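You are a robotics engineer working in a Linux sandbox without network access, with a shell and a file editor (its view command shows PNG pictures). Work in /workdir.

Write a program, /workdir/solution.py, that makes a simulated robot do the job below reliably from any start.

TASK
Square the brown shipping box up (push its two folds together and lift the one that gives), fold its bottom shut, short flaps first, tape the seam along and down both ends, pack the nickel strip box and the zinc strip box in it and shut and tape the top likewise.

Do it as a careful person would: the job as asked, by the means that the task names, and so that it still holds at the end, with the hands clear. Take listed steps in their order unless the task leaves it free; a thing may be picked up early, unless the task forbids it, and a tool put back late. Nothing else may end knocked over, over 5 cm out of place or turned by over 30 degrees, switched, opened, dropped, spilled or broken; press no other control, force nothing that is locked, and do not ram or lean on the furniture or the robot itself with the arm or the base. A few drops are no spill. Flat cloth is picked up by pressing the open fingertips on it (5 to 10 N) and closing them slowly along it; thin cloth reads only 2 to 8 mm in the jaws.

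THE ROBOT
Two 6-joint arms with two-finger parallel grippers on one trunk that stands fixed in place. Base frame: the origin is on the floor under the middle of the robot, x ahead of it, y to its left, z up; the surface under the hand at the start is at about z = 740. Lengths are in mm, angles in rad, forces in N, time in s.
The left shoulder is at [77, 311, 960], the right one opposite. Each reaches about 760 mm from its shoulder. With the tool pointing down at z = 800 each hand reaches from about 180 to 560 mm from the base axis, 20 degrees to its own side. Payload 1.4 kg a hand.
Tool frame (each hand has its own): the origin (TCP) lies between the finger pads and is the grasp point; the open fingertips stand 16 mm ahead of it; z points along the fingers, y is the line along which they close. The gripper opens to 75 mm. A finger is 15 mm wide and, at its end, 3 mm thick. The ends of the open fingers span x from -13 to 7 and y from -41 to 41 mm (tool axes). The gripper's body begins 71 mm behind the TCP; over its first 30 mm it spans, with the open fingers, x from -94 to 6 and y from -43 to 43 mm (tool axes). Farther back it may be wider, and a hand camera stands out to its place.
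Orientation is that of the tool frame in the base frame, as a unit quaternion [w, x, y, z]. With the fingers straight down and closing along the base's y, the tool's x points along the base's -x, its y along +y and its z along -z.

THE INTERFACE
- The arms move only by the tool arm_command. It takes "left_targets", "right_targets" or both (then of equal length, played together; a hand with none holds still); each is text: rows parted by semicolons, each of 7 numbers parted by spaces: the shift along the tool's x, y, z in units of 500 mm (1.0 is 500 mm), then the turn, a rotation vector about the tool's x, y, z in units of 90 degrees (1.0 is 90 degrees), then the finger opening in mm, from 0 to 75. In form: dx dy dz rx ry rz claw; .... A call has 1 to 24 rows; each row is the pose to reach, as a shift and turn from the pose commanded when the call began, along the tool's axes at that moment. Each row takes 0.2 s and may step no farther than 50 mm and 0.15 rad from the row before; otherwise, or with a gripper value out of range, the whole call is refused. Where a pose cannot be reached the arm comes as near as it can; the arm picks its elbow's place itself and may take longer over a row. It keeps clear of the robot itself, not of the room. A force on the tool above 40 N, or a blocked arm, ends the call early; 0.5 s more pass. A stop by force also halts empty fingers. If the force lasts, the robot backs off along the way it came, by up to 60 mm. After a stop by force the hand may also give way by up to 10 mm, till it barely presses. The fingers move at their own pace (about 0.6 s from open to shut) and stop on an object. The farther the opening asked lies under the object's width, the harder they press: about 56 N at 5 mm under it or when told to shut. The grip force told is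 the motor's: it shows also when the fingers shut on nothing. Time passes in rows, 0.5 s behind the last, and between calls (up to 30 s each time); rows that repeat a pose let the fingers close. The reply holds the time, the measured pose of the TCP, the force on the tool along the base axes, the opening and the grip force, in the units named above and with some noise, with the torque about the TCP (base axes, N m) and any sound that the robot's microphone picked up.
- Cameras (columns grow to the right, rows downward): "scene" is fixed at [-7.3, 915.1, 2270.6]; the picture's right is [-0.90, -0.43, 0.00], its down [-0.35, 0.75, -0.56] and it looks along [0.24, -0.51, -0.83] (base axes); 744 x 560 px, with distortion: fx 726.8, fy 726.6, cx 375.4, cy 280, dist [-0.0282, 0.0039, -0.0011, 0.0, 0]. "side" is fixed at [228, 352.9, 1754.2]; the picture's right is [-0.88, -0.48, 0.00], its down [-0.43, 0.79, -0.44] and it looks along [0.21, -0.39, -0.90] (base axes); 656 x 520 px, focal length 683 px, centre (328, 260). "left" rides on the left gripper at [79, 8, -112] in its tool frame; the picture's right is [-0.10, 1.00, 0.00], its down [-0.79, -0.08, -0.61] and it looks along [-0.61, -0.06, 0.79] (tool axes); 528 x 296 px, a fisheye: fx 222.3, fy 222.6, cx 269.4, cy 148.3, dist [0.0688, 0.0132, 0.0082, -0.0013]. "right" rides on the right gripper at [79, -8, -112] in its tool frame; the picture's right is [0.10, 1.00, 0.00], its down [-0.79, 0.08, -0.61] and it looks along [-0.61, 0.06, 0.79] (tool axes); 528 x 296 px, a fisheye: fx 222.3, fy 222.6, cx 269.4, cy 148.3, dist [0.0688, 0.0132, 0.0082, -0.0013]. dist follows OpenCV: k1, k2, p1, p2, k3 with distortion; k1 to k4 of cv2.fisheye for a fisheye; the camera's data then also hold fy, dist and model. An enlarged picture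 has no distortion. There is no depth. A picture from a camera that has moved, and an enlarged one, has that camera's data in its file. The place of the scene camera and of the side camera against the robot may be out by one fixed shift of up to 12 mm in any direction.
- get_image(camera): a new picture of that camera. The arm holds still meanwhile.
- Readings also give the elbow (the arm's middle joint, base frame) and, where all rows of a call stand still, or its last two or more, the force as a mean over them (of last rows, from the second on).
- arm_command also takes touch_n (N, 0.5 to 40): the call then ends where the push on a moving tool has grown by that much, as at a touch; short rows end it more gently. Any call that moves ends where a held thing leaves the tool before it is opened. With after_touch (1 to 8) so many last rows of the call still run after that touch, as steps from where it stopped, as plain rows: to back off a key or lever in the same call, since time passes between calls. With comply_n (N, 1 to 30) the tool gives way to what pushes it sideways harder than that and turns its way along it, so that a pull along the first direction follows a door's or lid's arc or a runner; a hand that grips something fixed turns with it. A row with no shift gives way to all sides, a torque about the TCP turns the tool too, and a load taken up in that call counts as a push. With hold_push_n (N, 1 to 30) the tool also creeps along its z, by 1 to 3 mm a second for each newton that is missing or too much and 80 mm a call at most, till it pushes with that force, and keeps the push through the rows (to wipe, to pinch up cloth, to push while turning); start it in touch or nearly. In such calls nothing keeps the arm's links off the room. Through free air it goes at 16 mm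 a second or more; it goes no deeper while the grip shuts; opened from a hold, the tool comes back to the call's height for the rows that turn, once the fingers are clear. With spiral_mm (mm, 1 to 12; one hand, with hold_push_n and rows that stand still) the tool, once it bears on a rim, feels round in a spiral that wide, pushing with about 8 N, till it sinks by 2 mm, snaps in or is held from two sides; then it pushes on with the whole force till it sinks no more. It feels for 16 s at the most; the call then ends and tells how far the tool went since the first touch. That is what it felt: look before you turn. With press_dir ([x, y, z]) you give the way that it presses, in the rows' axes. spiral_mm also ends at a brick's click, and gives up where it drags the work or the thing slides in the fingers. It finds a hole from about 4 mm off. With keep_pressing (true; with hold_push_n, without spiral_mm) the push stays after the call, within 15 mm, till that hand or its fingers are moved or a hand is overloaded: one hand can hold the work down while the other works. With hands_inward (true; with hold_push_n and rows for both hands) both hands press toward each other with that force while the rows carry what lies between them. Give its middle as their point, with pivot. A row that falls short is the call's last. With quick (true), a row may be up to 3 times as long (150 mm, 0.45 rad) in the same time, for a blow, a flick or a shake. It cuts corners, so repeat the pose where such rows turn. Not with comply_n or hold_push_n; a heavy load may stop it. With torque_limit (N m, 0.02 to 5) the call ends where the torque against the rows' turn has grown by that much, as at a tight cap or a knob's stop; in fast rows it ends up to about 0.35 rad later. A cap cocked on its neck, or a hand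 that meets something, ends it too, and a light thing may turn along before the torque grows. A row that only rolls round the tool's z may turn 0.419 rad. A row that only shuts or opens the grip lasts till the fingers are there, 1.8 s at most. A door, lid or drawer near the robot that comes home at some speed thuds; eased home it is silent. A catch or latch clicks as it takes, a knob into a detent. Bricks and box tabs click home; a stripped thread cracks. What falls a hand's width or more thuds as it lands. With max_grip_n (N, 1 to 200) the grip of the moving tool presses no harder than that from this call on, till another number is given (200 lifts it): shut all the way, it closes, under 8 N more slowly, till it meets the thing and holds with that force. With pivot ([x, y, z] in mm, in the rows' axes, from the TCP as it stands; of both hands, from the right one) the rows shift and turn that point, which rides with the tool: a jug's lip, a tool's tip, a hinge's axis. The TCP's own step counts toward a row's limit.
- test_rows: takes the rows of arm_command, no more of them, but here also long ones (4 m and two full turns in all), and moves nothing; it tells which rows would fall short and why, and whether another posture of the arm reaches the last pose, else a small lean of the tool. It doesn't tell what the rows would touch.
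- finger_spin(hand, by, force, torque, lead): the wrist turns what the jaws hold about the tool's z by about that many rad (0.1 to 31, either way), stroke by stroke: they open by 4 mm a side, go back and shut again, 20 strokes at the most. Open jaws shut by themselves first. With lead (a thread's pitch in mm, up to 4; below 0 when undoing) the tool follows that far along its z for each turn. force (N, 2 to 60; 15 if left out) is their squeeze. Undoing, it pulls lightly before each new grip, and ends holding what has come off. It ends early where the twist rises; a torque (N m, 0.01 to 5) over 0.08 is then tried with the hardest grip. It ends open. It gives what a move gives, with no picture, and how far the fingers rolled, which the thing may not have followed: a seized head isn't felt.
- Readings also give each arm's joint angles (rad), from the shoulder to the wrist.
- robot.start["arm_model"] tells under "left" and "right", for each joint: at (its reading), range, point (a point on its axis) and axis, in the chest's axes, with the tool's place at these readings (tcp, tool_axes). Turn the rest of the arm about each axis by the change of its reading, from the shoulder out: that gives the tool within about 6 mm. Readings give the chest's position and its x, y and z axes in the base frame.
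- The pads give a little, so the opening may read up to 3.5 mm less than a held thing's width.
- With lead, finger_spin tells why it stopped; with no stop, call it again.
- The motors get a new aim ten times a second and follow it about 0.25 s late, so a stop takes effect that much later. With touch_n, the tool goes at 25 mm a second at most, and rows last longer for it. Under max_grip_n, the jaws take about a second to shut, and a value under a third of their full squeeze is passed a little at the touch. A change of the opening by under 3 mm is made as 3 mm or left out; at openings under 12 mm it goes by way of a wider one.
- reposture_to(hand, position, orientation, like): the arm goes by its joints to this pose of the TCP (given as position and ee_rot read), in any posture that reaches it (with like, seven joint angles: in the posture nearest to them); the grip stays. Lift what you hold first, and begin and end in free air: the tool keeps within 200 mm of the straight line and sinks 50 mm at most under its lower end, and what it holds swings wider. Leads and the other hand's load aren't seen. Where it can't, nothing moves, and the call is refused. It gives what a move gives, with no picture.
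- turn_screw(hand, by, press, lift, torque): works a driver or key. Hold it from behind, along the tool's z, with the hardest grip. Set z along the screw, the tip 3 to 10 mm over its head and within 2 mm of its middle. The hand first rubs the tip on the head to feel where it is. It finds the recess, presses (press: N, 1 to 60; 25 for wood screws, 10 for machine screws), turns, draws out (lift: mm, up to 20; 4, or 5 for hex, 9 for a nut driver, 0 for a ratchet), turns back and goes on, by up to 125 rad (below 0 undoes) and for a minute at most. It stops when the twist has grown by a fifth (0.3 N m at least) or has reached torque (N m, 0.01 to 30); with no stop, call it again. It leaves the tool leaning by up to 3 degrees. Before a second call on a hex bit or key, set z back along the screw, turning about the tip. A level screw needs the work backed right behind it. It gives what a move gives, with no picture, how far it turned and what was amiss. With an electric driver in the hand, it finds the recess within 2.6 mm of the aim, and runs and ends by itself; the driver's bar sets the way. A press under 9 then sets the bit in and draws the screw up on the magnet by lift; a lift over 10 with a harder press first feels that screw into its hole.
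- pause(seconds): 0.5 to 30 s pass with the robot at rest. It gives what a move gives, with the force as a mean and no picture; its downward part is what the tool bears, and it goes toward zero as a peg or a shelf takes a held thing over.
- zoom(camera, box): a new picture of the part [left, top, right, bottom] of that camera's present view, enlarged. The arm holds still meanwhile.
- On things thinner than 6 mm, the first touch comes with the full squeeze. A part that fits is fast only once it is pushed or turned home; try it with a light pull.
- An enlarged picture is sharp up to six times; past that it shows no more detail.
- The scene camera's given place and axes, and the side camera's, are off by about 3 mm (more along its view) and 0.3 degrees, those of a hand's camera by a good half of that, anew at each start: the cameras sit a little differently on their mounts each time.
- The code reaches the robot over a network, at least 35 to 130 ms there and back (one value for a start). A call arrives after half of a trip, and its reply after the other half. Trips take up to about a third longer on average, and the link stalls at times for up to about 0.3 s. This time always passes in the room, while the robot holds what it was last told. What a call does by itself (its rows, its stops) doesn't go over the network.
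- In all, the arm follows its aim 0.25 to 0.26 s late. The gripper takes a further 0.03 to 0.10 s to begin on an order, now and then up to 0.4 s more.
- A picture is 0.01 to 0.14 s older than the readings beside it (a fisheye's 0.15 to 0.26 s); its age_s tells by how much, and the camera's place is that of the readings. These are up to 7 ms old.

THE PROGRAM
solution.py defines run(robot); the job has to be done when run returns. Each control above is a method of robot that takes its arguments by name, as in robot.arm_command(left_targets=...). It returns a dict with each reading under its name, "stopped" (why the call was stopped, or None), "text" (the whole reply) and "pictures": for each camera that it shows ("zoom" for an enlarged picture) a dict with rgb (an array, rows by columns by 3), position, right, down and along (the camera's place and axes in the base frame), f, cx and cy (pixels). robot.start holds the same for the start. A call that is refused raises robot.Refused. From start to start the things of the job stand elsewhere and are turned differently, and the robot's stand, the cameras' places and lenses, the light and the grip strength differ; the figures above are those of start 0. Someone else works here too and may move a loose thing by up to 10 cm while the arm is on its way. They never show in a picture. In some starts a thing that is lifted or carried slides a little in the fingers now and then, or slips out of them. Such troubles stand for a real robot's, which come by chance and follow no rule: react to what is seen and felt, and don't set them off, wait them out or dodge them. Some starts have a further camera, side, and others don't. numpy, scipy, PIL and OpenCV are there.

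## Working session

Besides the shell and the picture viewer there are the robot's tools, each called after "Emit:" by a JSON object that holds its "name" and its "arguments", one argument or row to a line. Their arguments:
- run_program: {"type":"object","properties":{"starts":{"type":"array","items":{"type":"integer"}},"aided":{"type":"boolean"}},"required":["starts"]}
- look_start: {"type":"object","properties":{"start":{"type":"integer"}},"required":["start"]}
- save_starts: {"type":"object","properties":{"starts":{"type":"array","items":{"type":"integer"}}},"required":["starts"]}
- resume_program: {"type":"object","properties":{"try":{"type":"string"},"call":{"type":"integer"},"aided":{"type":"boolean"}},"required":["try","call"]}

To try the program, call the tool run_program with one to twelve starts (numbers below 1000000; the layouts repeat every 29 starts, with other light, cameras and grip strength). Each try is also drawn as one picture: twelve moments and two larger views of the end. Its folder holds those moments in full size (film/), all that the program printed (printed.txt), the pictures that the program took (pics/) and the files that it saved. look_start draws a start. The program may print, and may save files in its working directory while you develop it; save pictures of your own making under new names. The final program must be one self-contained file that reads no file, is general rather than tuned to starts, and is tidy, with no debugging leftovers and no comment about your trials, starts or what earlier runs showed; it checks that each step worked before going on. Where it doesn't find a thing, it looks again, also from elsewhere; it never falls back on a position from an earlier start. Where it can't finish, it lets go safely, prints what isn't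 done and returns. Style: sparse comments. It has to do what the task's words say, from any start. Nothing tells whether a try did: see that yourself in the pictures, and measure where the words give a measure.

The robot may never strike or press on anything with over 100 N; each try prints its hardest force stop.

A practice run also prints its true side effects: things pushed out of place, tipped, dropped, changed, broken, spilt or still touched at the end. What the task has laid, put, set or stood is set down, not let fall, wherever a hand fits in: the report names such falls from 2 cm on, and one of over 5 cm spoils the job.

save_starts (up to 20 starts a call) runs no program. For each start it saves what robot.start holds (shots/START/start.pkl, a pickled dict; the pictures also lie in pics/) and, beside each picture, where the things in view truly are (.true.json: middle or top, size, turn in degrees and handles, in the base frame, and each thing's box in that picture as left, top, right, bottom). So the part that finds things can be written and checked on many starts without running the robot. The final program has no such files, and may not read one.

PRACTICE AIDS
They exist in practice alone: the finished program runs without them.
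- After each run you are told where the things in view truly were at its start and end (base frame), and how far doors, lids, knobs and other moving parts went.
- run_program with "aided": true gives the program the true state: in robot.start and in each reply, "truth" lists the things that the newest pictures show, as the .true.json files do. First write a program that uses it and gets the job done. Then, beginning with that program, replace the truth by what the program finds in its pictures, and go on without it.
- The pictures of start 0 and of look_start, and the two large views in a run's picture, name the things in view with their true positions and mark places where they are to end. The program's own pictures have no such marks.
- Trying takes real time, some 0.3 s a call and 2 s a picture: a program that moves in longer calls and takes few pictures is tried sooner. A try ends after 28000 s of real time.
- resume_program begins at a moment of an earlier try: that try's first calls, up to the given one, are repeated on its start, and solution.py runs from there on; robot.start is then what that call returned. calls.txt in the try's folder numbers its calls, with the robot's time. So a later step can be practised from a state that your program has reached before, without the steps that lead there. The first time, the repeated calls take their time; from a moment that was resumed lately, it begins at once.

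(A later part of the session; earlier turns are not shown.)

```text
truly, at the end (base frame, mm): brown shipping box middle [423.0, -92.0, 787.0], turned -165.0 degrees; nickel strip box middle [387.0, -42.0, 764.0], turned 105.0 degrees; brown shipping box inside top [404.0, -22.0, 748.0], turned -165.0 degrees; zinc strip box middle [437.0, -18.0, 765.0], turned 104.0 degrees; red tape gun middle [353.0, -377.0, 769.0], turned 3.0 degrees; brown shipping box right top flap middle [340.0, -40.0, 829.0], turned to 90.0 degrees (shut 90.0, open 0.0); brown shipping box front top flap middle [413.0, -57.0, 833.0], turned to 90.2 degrees (shut 90.0, open 0.0); brown shipping box right wall middle [305.0, -49.0, 787.0], turned to 89.8 degrees (shut 90.0, open 0.0); brown shipping box back wall middle [385.0, 47.0, 787.0], turned to 90.2 degrees (shut 90.0, open 0.0); brown shipping box back top flap middle [394.0, 12.0, 833.0], turned to 90.3 degrees (shut 90.0, open 0.0); brown shipping box front bottom flap middle [413.0, -57.0, 742.0], turned to 90.0 degrees (shut 90.0, open 0.0); brown shipping box left top flap middle [467.0, -5.0, 829.0], turned to 90.0 degrees (shut 90.0, open 0.0); brown shipping box back bottom flap middle [394.0, 12.0, 742.0], turned to 90.0 degrees (shut 90.0, open 0.0)
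truly, parts that move: brown shipping box left wall turns from 90 (shut) to 0 (open) degrees: 2 at the start, 2 to 135 on the way, 89.8 at the end; brown shipping box left bottom flap turns from 90 (shut) to 0 (open) degrees: 0 at the start, 0 to 142.3 on the way, 89.7 at the end; brown shipping box front bottom flap turns from 90 (shut) to 0 (open) degrees: 0 at the start, -0.4 to 90.3 on the way, 90 at the end; brown shipping box back wall turns from 90 (shut) to 0 (open) degrees: 178 at the start, 45 to 178 on the way, 90.2 at the end; brown shipping box back bottom flap turns from 90 (shut) to 0 (open) degrees: 0 at the start, -2.4 to 90.3 on the way, 90 at the end; brown shipping box left top flap turns from 90 (shut) to 0 (open) degrees: 0 at the start, 0 to 129.3 on the way, 90 at the end; brown shipping box front top flap turns from 90 (shut) to 0 (open) degrees: 0 at the start, -1.1 to 90.3 on the way, 90.2 at the end; brown shipping box right wall turns from 90 (shut) to 0 (open) degrees: 2 at the start, 2 to 135 on the way, 89.8 at the end

start 156: the program ran to its end; ended at 1403 s after 766 calls; force stops 0; side effects: none; picture: runs/114_start156/film.png
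truly, at the start (base frame, mm): brown shipping box middle [359.0, -221.0, 742.0], turned -94.0 degrees; nickel strip box middle [367.0, 61.0, 758.0], turned -10.0 degrees; brown shipping box inside top [320.0, -219.0, 813.0], turned -94.0 degrees; zinc strip box middle [499.0, -3.0, 758.0], turned 87.0 degrees; brown shipping box back bottom flap middle [268.0, -355.0, 751.0], turned to 0.0 degrees (shut 90.0, open 0.0); brown shipping box back wall middle [349.0, -361.0, 751.0], turned to 178.0 degrees (shut 90.0, open 0.0); brown shipping box front bottom flap middle [278.0, -216.0, 742.0], turned to 0.0 degrees (shut 90.0, open 0.0); brown shipping box left bottom flap middle [284.0, -186.0, 748.0], turned to 0.0 degrees (shut 90.0, open 0.0); brown shipping box left wall middle [361.0, -191.0, 748.0], turned to 2.0 degrees (shut 90.0, open 0.0); brown shipping box back top flap middle [430.0, -367.0, 751.0], turned to 0.0 degrees (shut 90.0, open 0.0); brown shipping box front top flap middle [440.0, -227.0, 742.0], turned to 0.0 degrees (shut 90.0, open 0.0); brown shipping box left top flap middle [438.0, -197.0, 748.0], turned to 0.0 degrees (shut 90.0, open 0.0); red tape gun middle [463.0, -534.0, 769.0], turned 8.0 degrees
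truly, at the end (base frame, mm): brown shipping box middle [448.0, -88.0, 787.0], turned 0.0 degrees; nickel strip box middle [470.0, -147.0, 764.0], turned -90.0 degrees; brown shipping box inside top [448.0, -160.0, 748.0], turned 0.0 degrees; zinc strip box middle [416.0, -153.0, 765.0], turned 90.0 degrees; brown shipping box left top flap middle [382.0, -160.0, 829.0], turned to 90.0 degrees (shut 90.0, open 0.0); brown shipping box back top flap middle [448.0, -196.0, 833.0], turned to 90.0 degrees (shut 90.0, open 0.0); brown shipping box left wall middle [346.0, -160.0, 787.0], turned to 89.8 degrees (shut 90.0, open 0.0); brown shipping box back wall middle [448.0, -232.0, 787.0], turned to 90.2 degrees (shut 90.0, open 0.0); brown shipping box front top flap middle [448.0, -124.0, 833.0], turned to 90.3 degrees (shut 90.0, open 0.0); brown shipping box left bottom flap middle [382.0, -160.0, 745.0], turned to 89.7 degrees (shut 90.0, open 0.0); brown shipping box right top flap middle [514.0, -160.0, 829.0], turned to 90.0 degrees (shut 90.0, open 0.0); brown shipping box back bottom flap middle [448.0, -196.0, 742.0], turned to 90.0 degrees (shut 90.0, open 0.0); brown shipping box front bottom flap middle [448.0, -124.0, 742.0], turned to 90.0 degrees (shut 90.0, open 0.0); red tape gun middle [480.0, -536.0, 769.0], turned 10.0 degrees; brown shipping box right wall middle [550.0, -160.0, 787.0], turned to 89.8 degrees (shut 90.0, open 0.0)
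truly, parts that move: brown shipping box back bottom flap turns from 90 (shut) to 0 (open) degrees: 0 at the start, -2 to 90.3 on the way, 90 at the end; brown shipping box back wall turns from 90 (shut) to 0 (open) degrees: 178 at the start, 45 to 178 on the way, 90.2 at the end; brown shipping box front bottom flap turns from 90 (shut) to 0 (open) degrees: 0 at the start, -0.2 to 90.3 on the way, 90 at the end; brown shipping box left bottom flap turns from 90 (shut) to 0 (open) degrees: 0 at the start, 0 to 142.3 on the way, 89.7 at the end; brown shipping box left wall turns from 90 (shut) to 0 (open) degrees: 2 at the start, 2 to 135 on the way, 89.8 at the end; brown shipping box back top flap turns from 90 (shut) to 0 (open) degrees: 0 at the start, -2 to 90.3 on the way, 90 at the end; brown shipping box front top flap turns from 90 (shut) to 0 (open) degrees: 0 at the start, -1.3 to 90.3 on the way, 90.3 at the end; brown shipping box left top flap turns from 90 (shut) to 0 (open) degrees: 0 at the start, 0 to 129.4 on the way, 90 at the end

start 160: the program ran to its end; ended at 1566 s after 807 calls; force stops 0; side effects: none; picture: runs/114_start160/film.png
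truly, at the start (base frame, mm): brown shipping box middle [403.0, -123.0, 742.0], turned -104.0 degrees; nickel strip box middle [325.0, 116.0, 758.0], turned -85.0 degrees; brown shipping box inside top [365.0, -114.0, 813.0], turned -104.0 degrees; zinc strip box middle [441.0, 130.0, 758.0], turned 43.0 degrees; brown shipping box back wall middle [370.0, -259.0, 751.0], turned to 178.0 degrees (shut 90.0, open 0.0); brown shipping box back bottom flap middle [291.0, -240.0, 751.0], turned to 0.0 degrees (shut 90.0, open 0.0); brown shipping box left wall middle [410.0, -94.0, 748.0], turned to 2.0 degrees (shut 90.0, open 0.0); brown shipping box back top flap middle [449.0, -279.0, 751.0], turned to 0.0 degrees (shut 90.0, open 0.0); brown shipping box front bottom flap middle [324.0, -104.0, 742.0], turned to 0.0 degrees (shut 90.0, open 0.0); brown shipping box left bottom flap middle [335.0, -76.0, 748.0], turned to 0.0 degrees (shut 90.0, open 0.0); brown shipping box front top flap middle [482.0, -143.0, 742.0], turned to 0.0 degrees (shut 90.0, open 0.0); brown shipping box left top flap middle [486.0, -113.0, 748.0], turned to 0.0 degrees (shut 90.0, open 0.0); box leaflet middle [681.0, -157.0, 873.0], turned -105.0 degrees; red tape gun middle [422.0, -488.0, 769.0], turned 2.0 degrees
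truly, at the end (base frame, mm): brown shipping box middle [433.0, -166.0, 787.0], turned -172.0 degrees; nickel strip box middle [390.0, -105.0, 765.0], turned 96.0 degrees; brown shipping box inside top [424.0, -95.0, 748.0], turned -172.0 degrees; zinc strip box middle [444.0, -97.0, 764.0], turned 98.0 degrees; brown shipping box right top flap middle [358.0, -103.0, 829.0], turned to 90.0 degrees (shut 90.0, open 0.0); brown shipping box front top flap middle [428.0, -130.0, 833.0], turned to 90.2 degrees (shut 90.0, open 0.0); brown shipping box right wall middle [322.0, -108.0, 787.0], turned to 89.7 degrees (shut 90.0, open 0.0); red tape gun middle [424.0, -487.0, 769.0], turned 2.0 degrees; brown shipping box back top flap middle [418.0, -59.0, 833.0], turned to 90.3 degrees (shut 90.0, open 0.0); brown shipping box front bottom flap middle [428.0, -130.0, 742.0], turned to 90.0 degrees (shut 90.0, open 0.0); brown shipping box left top flap middle [489.0, -86.0, 829.0], turned to 90.0 degrees (shut 90.0, open 0.0); brown shipping box back wall middle [414.0, -23.0, 787.0], turned to 90.3 degrees (shut 90.0, open 0.0); brown shipping box back bottom flap middle [418.0, -59.0, 742.0], turned to 90.0 degrees (shut 90.0, open 0.0); brown shipping box left wall middle [524.0, -81.0, 787.0], turned to 89.7 degrees (shut 90.0, open 0.0); brown shipping box left bottom flap middle [489.0, -86.0, 745.0], turned to 89.7 degrees (shut 90.0, open 0.0)
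truly, parts that move: brown shipping box back wall turns from 90 (shut) to 0 (open) degrees: 178 at the start, 45 to 178 on the way, 90.3 at the end; brown shipping box back bottom flap turns from 90 (shut) to 0 (open) degrees: 0 at the start, -2.3 to 90.4 on the way, 90 at the end; brown shipping box left wall turns from 90 (shut) to 0 (open) degrees: 2 at the start, 2 to 135 on the way, 89.7 at the end; brown shipping box back top flap turns from 90 (shut) to 0 (open) degrees: 0 at the start, -2.5 to 90.3 on the way, 90.3 at the end; brown shipping box front bottom flap turns from 90 (shut) to 0 (open) degrees: 0 at the start, -0.4 to 90.3 on the way, 90 at the end; brown shipping box left bottom flap turns from 90 (shut) to 0 (open) degrees: 0 at the start, 0 to 141.8 on the way, 89.7 at the end; brown shipping box front top flap turns from 90 (shut) to 0 (open) degrees: 0 at the start, -1.5 to 90.3 on the way, 90.2 at the end; brown shipping box left top flap turns from 90 (shut) to 0 (open) degrees: 0 at the start, 0 to 129.3 on the way, 90 at the end

start 163: the program ran to its end; ended at 748 s after 355 calls; force stops 0; side effects: none; picture: runs/114_start163/film.png
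truly, at the start (base frame, mm): brown shipping box middle [363.0, -41.0, 742.0], turned -74.0 degrees; nickel strip box middle [290.0, 216.0, 758.0], turned 47.0 degrees; brown shipping box inside top [325.0, -52.0, 813.0], turned -74.0 degrees; zinc strip box middle [484.0, 154.0, 758.0], turned 33.0 degrees; brown shipping box back bottom flap middle [325.0, -198.0, 751.0], turned to 0.0 degrees (shut 90.0, open 0.0); brown shipping box front bottom flap middle [285.0, -63.0, 742.0], turned to 0.0 degrees (shut 90.0, open 0.0); brown shipping box left bottom flap middle [281.0, -33.0, 748.0], turned to 0.0 degrees (shut 90.0, open 0.0); brown shipping box back wall middle [403.0, -175.0, 751.0], turned to 178.0 degrees (shut 90.0, open 0.0); brown shipping box left wall middle [355.0, -12.0, 748.0], turned to 2.0 degrees (shut 90.0, open 0.0); brown shipping box back top flap middle [481.0, -152.0, 751.0], turned to 0.0 degrees (shut 90.0, open 0.0); brown shipping box front top flap middle [442.0, -18.0, 742.0], turned to 0.0 degrees (shut 90.0, open 0.0); brown shipping box left top flap middle [429.0, 10.0, 748.0], turned to 0.0 degrees (shut 90.0, open 0.0); red tape gun middle [402.0, -439.0, 769.0], turned 8.0 degrees; box leaflet middle [674.0, -54.0, 873.0], turned -93.0 degrees
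truly, at the end (base frame, mm): brown shipping box middle [387.0, -11.0, 856.0], turned -169.0 degrees; nickel strip box middle [290.0, 216.0, 758.0], turned 47.0 degrees; brown shipping box inside top [400.0, -82.0, 896.0], turned -169.0 degrees; zinc strip box middle [507.0, 260.0, 758.0], turned 0.0 degrees; brown shipping box back bottom flap middle [406.0, -125.0, 924.0], turned to 53.2 degrees (shut 90.0, open 0.0); brown shipping box right bottom flap middle [334.0, -95.0, 900.0], turned to 87.7 degrees (shut 90.0, open 0.0); brown shipping box back wall middle [411.0, -153.0, 856.0], turned to 91.1 degrees (shut 90.0, open 0.0); brown shipping box right wall middle [299.0, -101.0, 856.0], turned to 88.9 degrees (shut 90.0, open 0.0); red tape gun middle [430.0, -458.0, 769.0], turned 18.0 degrees; brown shipping box back top flap middle [411.0, -152.0, 775.0], turned to 1.2 degrees (shut 90.0, open 0.0); brown shipping box front bottom flap middle [392.0, -39.0, 924.0], turned to 53.2 degrees (shut 90.0, open 0.0); brown shipping box right top flap middle [299.0, -101.0, 779.0], turned to 0.0 degrees (shut 90.0, open 0.0); brown shipping box left bottom flap middle [464.0, -69.0, 900.0], turned to 87.7 degrees (shut 90.0, open 0.0); brown shipping box left wall middle [499.0, -64.0, 856.0], turned to 88.9 degrees (shut 90.0, open 0.0); brown shipping box front top flap middle [387.0, -12.0, 775.0], turned to 1.1 degrees (shut 90.0, open 0.0); brown shipping box left top flap middle [499.0, -64.0, 779.0], turned to 0.0 degrees (shut 90.0, open 0.0)
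truly, parts that move: brown shipping box back bottom flap turns from 90 (shut) to 0 (open) degrees: 0 at the start, -2.2 to 90.4 on the way, 53.2 at the end; brown shipping box front bottom flap turns from 90 (shut) to 0 (open) degrees: 0 at the start, -0.5 to 90.3 on the way, 53.2 at the end; brown shipping box left bottom flap turns from 90 (shut) to 0 (open) degrees: 0 at the start, 0 to 141.9 on the way, 87.7 at the end; brown shipping box back wall turns from 90 (shut) to 0 (open) degrees: 178 at the start, 45 to 178 on the way, 91.1 at the end; brown shipping box left wall turns from 90 (shut) to 0 (open) degrees: 2 at the start, 2 to 135 on the way, 88.9 at the end; brown shipping box back top flap turns from 90 (shut) to 0 (open) degrees: 0 at the start, -2.2 to 1.6 on the way, 1.2 at the end; brown shipping box front top flap turns from 90 (shut) to 0 (open) degrees: 0 at the start, 0 to 5.3 on the way, 1.1 at the end; brown shipping box left top flap turns from 90 (shut) to 0 (open) degrees: 0 at the start, 0 to 0 on the way, 0 at the end

start 164: the program ran to its end; ended at 1798 s after 896 calls; force stops 0; side effects: none; picture: runs/114_start164/film.png
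truly, at the start (base frame, mm): brown shipping box middle [372.0, -94.0, 742.0], turned -93.0 degrees; nickel strip box middle [236.0, 193.0, 758.0], turned -93.0 degrees; brown shipping box inside top [332.0, -92.0, 813.0], turned -93.0 degrees; zinc strip box middle [343.0, 91.0, 758.0], turned 113.0 degrees; brown shipping box back wall middle [365.0, -234.0, 751.0], turned to 178.0 degrees (shut 90.0, open 0.0); brown shipping box back bottom flap middle [284.0, -230.0, 751.0], turned to 0.0 degrees (shut 90.0, open 0.0); brown shipping box back top flap middle [447.0, -238.0, 751.0], turned to 0.0 degrees (shut 90.0, open 0.0); brown shipping box front bottom flap middle [291.0, -91.0, 742.0], turned to 0.0 degrees (shut 90.0, open 0.0); brown shipping box left wall middle [373.0, -64.0, 748.0], turned to 2.0 degrees (shut 90.0, open 0.0); brown shipping box left bottom flap middle [296.0, -61.0, 748.0], turned to 0.0 degrees (shut 90.0, open 0.0); brown shipping box front top flap middle [453.0, -98.0, 742.0], turned to 0.0 degrees (shut 90.0, open 0.0); brown shipping box left top flap middle [451.0, -68.0, 748.0], turned to 0.0 degrees (shut 90.0, open 0.0); box leaflet middle [625.0, -102.0, 873.0], turned -82.0 degrees; red tape gun middle [419.0, -429.0, 769.0], turned 10.0 degrees
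truly, at the end (base frame, mm): brown shipping box middle [354.0, 144.0, 787.0], turned 19.0 degrees; nickel strip box middle [411.0, 91.0, 765.0], turned -71.0 degrees; brown shipping box inside top [377.0, 76.0, 748.0], turned 19.0 degrees; zinc strip box middle [360.0, 76.0, 764.0], turned 109.0 degrees; brown shipping box front top flap middle [365.0, 110.0, 833.0], turned to 90.3 degrees (shut 90.0, open 0.0); red tape gun middle [422.0, -428.0, 769.0], turned 9.0 degrees; brown shipping box left top flap middle [315.0, 55.0, 829.0], turned to 90.0 degrees (shut 90.0, open 0.0); brown shipping box right top flap middle [440.0, 98.0, 829.0], turned to 90.0 degrees (shut 90.0, open 0.0); brown shipping box back top flap middle [390.0, 42.0, 833.0], turned to 90.1 degrees (shut 90.0, open 0.0); brown shipping box front bottom flap middle [365.0, 110.0, 742.0], turned to 90.0 degrees (shut 90.0, open 0.0); brown shipping box left wall middle [281.0, 43.0, 787.0], turned to 89.8 degrees (shut 90.0, open 0.0); brown shipping box right wall middle [474.0, 110.0, 787.0], turned to 89.8 degrees (shut 90.0, open 0.0); brown shipping box left bottom flap middle [315.0, 55.0, 745.0], turned to 89.7 degrees (shut 90.0, open 0.0); brown shipping box back bottom flap middle [390.0, 42.0, 742.0], turned to 90.0 degrees (shut 90.0, open 0.0); brown shipping box back wall middle [401.0, 9.0, 787.0], turned to 90.2 degrees (shut 90.0, open 0.0); box leaflet middle [625.0, -102.0, 873.0], turned -82.0 degrees
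truly, parts that move: brown shipping box back wall turns from 90 (shut) to 0 (open) degrees: 178 at the start, 45 to 178 on the way, 90.2 at the end; brown shipping box back bottom flap turns from 90 (shut) to 0 (open) degrees: 0 at the start, -1.9 to 90.4 on the way, 90 at the end; brown shipping box back top flap turns from 90 (shut) to 0 (open) degrees: 0 at the start, -2.4 to 90.3 on the way, 90.1 at the end; brown shipping box front bottom flap turns from 90 (shut) to 0 (open) degrees: 0 at the start, -0.3 to 90.3 on the way, 90 at the end; brown shipping box left wall turns from 90 (shut) to 0 (open) degrees: 2 at the start, 2 to 135 on the way, 89.8 at the end; brown shipping box left bottom flap turns from 90 (shut) to 0 (open) degrees: 0 at the start, 0 to 142.4 on the way, 89.7 at the end; brown shipping box front top flap turns from 90 (shut) to 0 (open) degrees: 0 at the start, -2.4 to 90.3 on the way, 90.3 at the end; brown shipping box left top flap turns from 90 (shut) to 0 (open) degrees: 0 at the start, 0 to 129.3 on the way, 90 at the end

start 173: the program ran to its end; ended at 1491 s after 807 calls; force stops 0; side effects: none; picture: runs/114_start173/film.png
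truly, at the start (base frame, mm): brown shipping box middle [373.0, -148.0, 742.0], turned -31.0 degrees; nickel strip box middle [282.0, 12.0, 758.0], turned 85.0 degrees; brown shipping box inside top [352.0, -182.0, 813.0], turned -31.0 degrees; zinc strip box middle [525.0, 29.0, 758.0], turned -172.0 degrees; brown shipping box left bottom flap middle [307.0, -199.0, 748.0], turned to 0.0 degrees (shut 90.0, open 0.0); brown shipping box front bottom flap middle [330.0, -218.0, 742.0], turned to 0.0 degrees (shut 90.0, open 0.0); brown shipping box left wall middle [347.0, -133.0, 748.0], turned to 2.0 degrees (shut 90.0, open 0.0); brown shipping box back bottom flap middle [450.0, -290.0, 751.0], turned to 0.0 degrees (shut 90.0, open 0.0); brown shipping box back wall middle [492.0, -221.0, 751.0], turned to 178.0 degrees (shut 90.0, open 0.0); brown shipping box right bottom flap middle [478.0, -303.0, 744.0], turned to -0.0 degrees (shut 90.0, open 0.0); brown shipping box left top flap middle [387.0, -66.0, 748.0], turned to 0.0 degrees (shut 90.0, open 0.0); brown shipping box front top flap middle [415.0, -79.0, 742.0], turned to 0.0 degrees (shut 90.0, open 0.0); brown shipping box back top flap middle [534.0, -151.0, 751.0], turned to 0.0 degrees (shut 90.0, open 0.0); red tape gun middle [451.0, -449.0, 769.0], turned 9.0 degrees; brown shipping box right top flap middle [558.0, -170.0, 744.0], turned to -0.0 degrees (shut 90.0, open 0.0); box leaflet middle [747.0, -213.0, 873.0], turned -92.0 degrees
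truly, at the end (base frame, mm): brown shipping box middle [463.0, -111.0, 787.0], turned -2.0 degrees; nickel strip box middle [480.0, -180.0, 764.0], turned -92.0 degrees; brown shipping box inside top [460.0, -183.0, 748.0], turned -2.0 degrees; zinc strip box middle [425.0, -182.0, 765.0], turned 87.0 degrees; brown shipping box left top flap middle [394.0, -180.0, 829.0], turned to 89.9 degrees (shut 90.0, open 0.0); brown shipping box back top flap middle [459.0, -219.0, 833.0], turned to 90.0 degrees (shut 90.0, open 0.0); brown shipping box left wall middle [359.0, -179.0, 787.0], turned to 89.9 degrees (shut 90.0, open 0.0); brown shipping box back wall middle [458.0, -254.0, 787.0], turned to 90.1 degrees (shut 90.0, open 0.0); brown shipping box front top flap middle [462.0, -146.0, 833.0], turned to 90.2 degrees (shut 90.0, open 0.0); brown shipping box left bottom flap middle [394.0, -180.0, 745.0], turned to 89.7 degrees (shut 90.0, open 0.0); brown shipping box right top flap middle [527.0, -185.0, 829.0], turned to 89.9 degrees (shut 90.0, open 0.0); red tape gun middle [463.0, -452.0, 769.0], turned 8.0 degrees; brown shipping box back bottom flap middle [459.0, -219.0, 742.0], turned to 90.0 degrees (shut 90.0, open 0.0); brown shipping box front bottom flap middle [462.0, -146.0, 742.0], turned to 90.0 degrees (shut 90.0, open 0.0); brown shipping box right wall middle [562.0, -186.0, 787.0], turned to 89.9 degrees (shut 90.0, open 0.0)
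truly, parts that move: brown shipping box left bottom flap turns from 90 (shut) to 0 (open) degrees: 0 at the start, 0 to 142.9 on the way, 89.7 at the end; brown shipping box front bottom flap turns from 90 (shut) to 0 (open) degrees: 0 at the start, -0.7 to 90.4 on the way, 90 at the end; brown shipping box left wall turns from 90 (shut) to 0 (open) degrees: 2 at the start, 2 to 135 on the way, 89.9 at the end; brown shipping box back bottom flap turns from 90 (shut) to 0 (open) degrees: 0 at the start, -1.7 to 90.4 on the way, 90 at the end; brown shipping box back wall turns from 90 (shut) to 0 (open) degrees: 178 at the start, 45 to 178 on the way, 90.1 at the end; brown shipping box right bottom flap turns from 90 (shut) to 0 (open) degrees: -0 at the start, -0 to 143.2 on the way, 89.7 at the end; brown shipping box left top flap turns from 90 (shut) to 0 (open) degrees: 0 at the start, 0 to 129.4 on the way, 89.9 at the end; brown shipping box front top flap turns from 90 (shut) to 0 (open) degrees: 0 at the start, 0 to 90.3 on the way, 90.2 at the end

start 152: the program ran to its end; ended at 2484 s after 1418 calls; force stops 0; side effects: none; picture: runs/114_start152/film.png
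truly, at the start (base frame, mm): brown shipping box middle [410.0, -128.0, 742.0], turned -73.0 degrees; nickel strip box middle [425.0, 120.0, 758.0], turned -4.0 degrees; brown shipping box inside top [372.0, -140.0, 813.0], turned -73.0 degrees; zinc strip box middle [568.0, 70.0, 758.0], turned -123.0 degrees; brown shipping box back bottom flap middle [374.0, -286.0, 751.0], turned to 0.0 degrees (shut 90.0, open 0.0); brown shipping box front bottom flap middle [332.0, -153.0, 742.0], turned to 0.0 degrees (shut 90.0, open 0.0); brown shipping box back wall middle [452.0, -262.0, 751.0], turned to 178.0 degrees (shut 90.0, open 0.0); brown shipping box left bottom flap middle [327.0, -123.0, 748.0], turned to 0.0 degrees (shut 90.0, open 0.0); brown shipping box left wall middle [401.0, -100.0, 748.0], turned to 2.0 degrees (shut 90.0, open 0.0); brown shipping box back top flap middle [530.0, -237.0, 751.0], turned to 0.0 degrees (shut 90.0, open 0.0); brown shipping box front top flap middle [488.0, -104.0, 742.0], turned to 0.0 degrees (shut 90.0, open 0.0); brown shipping box left top flap middle [475.0, -76.0, 748.0], turned to 0.0 degrees (shut 90.0, open 0.0); red tape gun middle [561.0, -448.0, 769.0], turned 2.0 degrees
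truly, at the end (base frame, mm): brown shipping box middle [450.0, -81.0, 787.0], turned -1.0 degrees; nickel strip box middle [480.0, -140.0, 765.0], turned -93.0 degrees; brown shipping box inside top [449.0, -152.0, 748.0], turned -1.0 degrees; zinc strip box middle [413.0, -150.0, 765.0], turned -95.0 degrees; brown shipping box left top flap middle [383.0, -151.0, 829.0], turned to 89.8 degrees (shut 90.0, open 0.0); brown shipping box back top flap middle [448.0, -189.0, 833.0], turned to 89.9 degrees (shut 90.0, open 0.0); brown shipping box left wall middle [347.0, -151.0, 787.0], turned to 89.8 degrees (shut 90.0, open 0.0); brown shipping box back wall middle [448.0, -224.0, 787.0], turned to 90.2 degrees (shut 90.0, open 0.0); brown shipping box front top flap middle [450.0, -116.0, 833.0], turned to 90.1 degrees (shut 90.0, open 0.0); brown shipping box left bottom flap middle [383.0, -151.0, 745.0], turned to 89.7 degrees (shut 90.0, open 0.0); brown shipping box right top flap middle [515.0, -154.0, 829.0], turned to 89.8 degrees (shut 90.0, open 0.0); brown shipping box back bottom flap middle [448.0, -189.0, 742.0], turned to 90.0 degrees (shut 90.0, open 0.0); brown shipping box front bottom flap middle [450.0, -116.0, 742.0], turned to 90.0 degrees (shut 90.0, open 0.0); brown shipping box right wall middle [551.0, -155.0, 787.0], turned to 89.8 degrees (shut 90.0, open 0.0); red tape gun middle [558.0, -455.0, 769.0], turned 5.0 degrees
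truly, parts that move: brown shipping box back bottom flap turns from 90 (shut) to 0 (open) degrees: 0 at the start, -2.4 to 90.4 on the way, 90 at the end; brown shipping box front bottom flap turns from 90 (shut) to 0 (open) degrees: 0 at the start, -0.1 to 90.3 on the way, 90 at the end; brown shipping box back wall turns from 90 (shut) to 0 (open) degrees: 178 at the start, 45 to 178 on the way, 90.2 at the end; brown shipping box left bottom flap turns from 90 (shut) to 0 (open) degrees: 0 at the start, 0 to 142.8 on the way, 89.7 at the end; brown shipping box left wall turns from 90 (shut) to 0 (open) degrees: 2 at the start, 2 to 135 on the way, 89.8 at the end; brown shipping box back top flap turns from 90 (shut) to 0 (open) degrees: 0 at the start, -2.8 to 90.3 on the way, 89.9 at the end; brown shipping box front top flap turns from 90 (shut) to 0 (open) degrees: 0 at the start, -2.2 to 90.3 on the way, 90.1 at the end; brown shipping box left top flap turns from 90 (shut) to 0 (open) degrees: 0 at the start, 0 to 129.4 on the way, 89.8 at the end
```

```bash
cd /workdir; wc -l src/*.py; cat tools/s.sh; cat tools/f.sh; RUN=114 N=25 tools/s.sh 2>&1 | cut -c1-220 | head -150
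```

```text
  118 src/a_geo.py
  321 src/b_arm.py
  226 src/c_see.py
   84 src/d_things.py
  217 src/e_look.py
  154 src/f_moves.py
   85 src/g_plan.py
  214 src/h_hand.py
  130 src/i_tape.py
  430 src/j_job.py
 1979 total
#!/bin/bash
# one-paragraph summary per start
cd /workdir; n=${RUN:-$(ls -d runs/*/ | sort -V | tail -1 | sed 's#runs/##; s/_.*//')}
for d in $(ls -d runs/${n}_* | sort -V); do echo -n "== $d: "; grep -E "whole False|STEP|TROUBLE|retry|FAILED|DONE|STOPPED|\*\* .*(stopped|thud|reach)" $d/log.txt | sed -E 's/^([0-9]+) STEP ([a-z_]+) (.).*/\1:\2/; s/ T front.*//; s/the commanded pose is now the measured one//; s/(reach [a-z]+).*: (the arm[^;]*).*/\1 \2/' | grep -v "\*\* .*stopped" | sed -E "s,a move was stopped: stopped in ,,; s,shift_box,sh,; s,fold_short,fs,; s,open_box,open,; s,stand_up,up,; s,turn_over,over," | cut -c1-${W:-110} | head -${N:-45} | tr '\n' '|'; echo; done
f () 
{ 
    awk -v a=$2 -v b=$3 '{n=$1+0; if(n>0)c=n} c>=a&&c<=b' runs/$1/log.txt | grep -vE "${4:-^CK}" | sed 's/\.0\b//g; s/-0\b/0/g' | cut -c1-${W:-170}
}
f "$@"
== runs/114_start141: 49:drag|97:open|128:up|146:fs|164:sh|180:seal|200 TROUBLE the fingertip has slipped between the flaps|209:slide_box|232:slide_box|252:seal|267 TROUBLE the fingertip has slipped between the flaps|283
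== runs/114_start146: 49:drag|74 retry row 6 (left hand): the held thing left the tool; |110:drag|146:open|177:up|195:straighten|213:fs|231:sh|247:sh|263:seal|472:over|518:pack|527 TROUBLE the nickel is not in the left h
== runs/114_start147: 49:drag|98:open|129:up|147:fs|165:sh|181:seal|368:over|418:pack|448:pack|479:pack|488:sh|504:fs|522:sh|538:sh|554:seal|DONE|
== runs/114_start149: 49:drag|70 retry the zinc has been moved|107:open|138:up|157:fs|175:sh|191:seal|244 TROUBLE the gun has turned in the jaws|262:slide_box|283:seal|476:over|523:pack|554:pack|587:pack|596:sh|612:fs|63
== runs/114_start150: 49:drag|73 retry row 7 (left hand): the held thing left the tool; |107:open|142:up|160:fs|178:sh|194:seal|239 TROUBLE the roller has left the seam|259:slide_box|281:slide_box|302:slide_box|323:slide
== runs/114_start152: 49:drag|100:open|131:up|149:fs|167:sh|183:seal|255 TROUBLE the roller has left the seam|272:slide_box|277 TROUBLE the box has been moved|286:slide_box|315:slide_box|336:seal|409 TROUBLE the roller h
== runs/114_start153: 49:drag|99:open|130:up|149:fs|167:sh|183:seal|396:over|442:pack|473:pack|504:pack|513:sh|529:fs|547:sh|563:sh|579:seal|DONE|
== runs/114_start156: 49:drag|99:open|130:up|148:fs|166:sh|182:seal|364:over|414:pack|444:pack|474:pack|483:sh|499:fs|517:sh|525 ** reach right the arm can't take that pose from this posture|535:sh|543 ** reach right the
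== runs/114_start160: 49:drag|98:open|133:up|151:fs|169:sh|185:seal|383:over|432:pack|462:pack|513:pack|522:sh|538:fs|556:sh|572:sh|588:seal|DONE|
== runs/114_start163: 49:drag|54 retry the zinc has been moved|90:open|121:up|139:fs|157:sh|173:seal|223 TROUBLE row 9 (right hand): the held thing left the tool; |233:seal|244 TROUBLE the long flaps are not shut|253:sea
== runs/114_start164: 49:drag|98:open|129:up|147:fs|165:sh|181:sh|197:seal|408:over|454:pack|484:pack|513:pack|522:sh|538:fs|556:sh|572:sh|588:seal|678 ** reach left the arm would meet the robot's body|725 ** reach left 
== runs/114_start173: 49:drag|99:open|134:up|152:fs|170:sh|186:seal|379:over|430:pack|477:pack|507:pack|516:sh|532:fs|550:sh|566:sh|582:sh|598:seal|779 ** reach right the arm can't take that pose from this posture|DONE|
```

```bash
cd /workdir; for s in 141 146 150 152 163; do echo "== $s"; grep -E "STEP|TROUBLE|retry|FAILED|DONE|STOPPED|\*\* " runs/114_start$s/log.txt | cut -c1-150 | awk '{n=$1+0} n>=160' | head -40; done
```

```text
== 141
164 STEP shift_box bottom
180 STEP seal bottom
200 TROUBLE the fingertip has slipped between the flaps
209 STEP slide_box bottom
232 STEP slide_box bottom
252 STEP seal bottom
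267 TROUBLE the fingertip has slipped between the flaps
283 TROUBLE the box was not found as it should be
297 TROUBLE the box was not found as it should be
311 TROUBLE the box was not found as it should be
325 TROUBLE the box was not found as it should be
339 TROUBLE the box was not found as it should be
353 TROUBLE the box was not found as it should be
367 TROUBLE the box was not found as it should be
381 TROUBLE the box was not found as it should be
395 TROUBLE the box was not found as it should be
409 TROUBLE the box was not found as it should be
== 146
177 STEP stand_up side
195 STEP straighten bottom
213 STEP fold_short bottom
231 STEP shift_box bottom
247 STEP shift_box bottom
263 STEP seal bottom
454 ** snap 
472 STEP turn_over bottom
518 STEP pack top
527 TROUBLE the nickel is not in the left hand
536 STEP pack top
569 STEP pack top
602 STEP pack top
611 STEP shift_box top
627 STEP fold_short top
645 STEP shift_box top
661 STEP shift_box top
677 STEP shift_box top
693 STEP seal top
800 ** snap, rip 
836 ** snap 
853 TROUBLE the roller has left the seam
871 STEP slide_box top
891 STEP slide_box top
911 STEP seal top
968 ** snap, rip 
992 TROUBLE the roller has left the seam
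994 ** snap 
1010 STEP slide_box top
1030 STEP slide_box top
1050 STEP seal top
1098 ** snap, rip 
1135 ** snap 
1143 TROUBLE the roller has left the seam
1161 STEP slide_box top
1181 STEP slide_box top
1201 STEP seal top
1249 ** rip, snap, rip 
1281 ** snap 
1301 TROUBLE the roller has left the seam
== 150
160 STEP fold_short bottom
178 STEP shift_box bottom
194 STEP seal bottom
239 TROUBLE the roller has left the seam
259 STEP slide_box bottom
281 STEP slide_box bottom
302 STEP slide_box bottom
323 STEP slide_box bottom
344 STEP slide_box bottom
365 STEP seal bottom
483 ** snap 
483 TROUBLE the roller has left the seam
508 STEP slide_box bottom
533 STEP slide_box bottom
554 STEP slide_box bottom
574 STEP slide_box bottom
595 STEP slide_box bottom
616 STEP seal bottom
782 ** snap 
== 152
167 STEP shift_box bottom
183 STEP seal bottom
255 TROUBLE the roller has left the seam
256 ** snap 
272 STEP slide_box bottom
277 TROUBLE the box has been moved
286 STEP slide_box bottom
315 STEP slide_box bottom
336 STEP seal bottom
409 TROUBLE the roller has left the seam
410 ** snap 
426 STEP slide_box bottom
455 STEP slide_box bottom
476 STEP seal bottom
629 ** snap 
646 STEP slide_box bottom
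667 STEP slide_box bottom
687 STEP seal bottom
836 ** snap 
853 STEP turn_over bottom
904 STEP pack top
933 STEP pack top
963 STEP pack top
972 STEP shift_box top
988 STEP fold_short top
1006 STEP shift_box top
1022 STEP shift_box top
1038 STEP seal top
1114 ** snap, rip 
1194 TROUBLE the roller has left the seam
1196 ** snap 
1214 STEP slide_box top
1234 STEP seal top
1273 ** snap, rip 
1383 ** snap, rip 
1385 ** snap, rip 
1386 ** snap 
== 163
173 STEP seal bottom
223 ** thud stopped in row 9 (right hand): the held thing left the tool; the commanded pose is now the measured one
223 TROUBLE a move was stopped: stopped in row 9 (right hand): the held thing left the tool; the commanded pose is now the measured one
233 STEP seal bottom
244 TROUBLE the long flaps are not shut
253 STEP seal bottom
264 TROUBLE the long flaps are not shut
273 STEP seal bottom
284 TROUBLE the long flaps are not shut
293 STEP seal bottom
304 TROUBLE the long flaps are not shut
313 STEP seal bottom
324 TROUBLE the long flaps are not shut
333 STEP seal bottom
344 TROUBLE the long flaps are not shut
```

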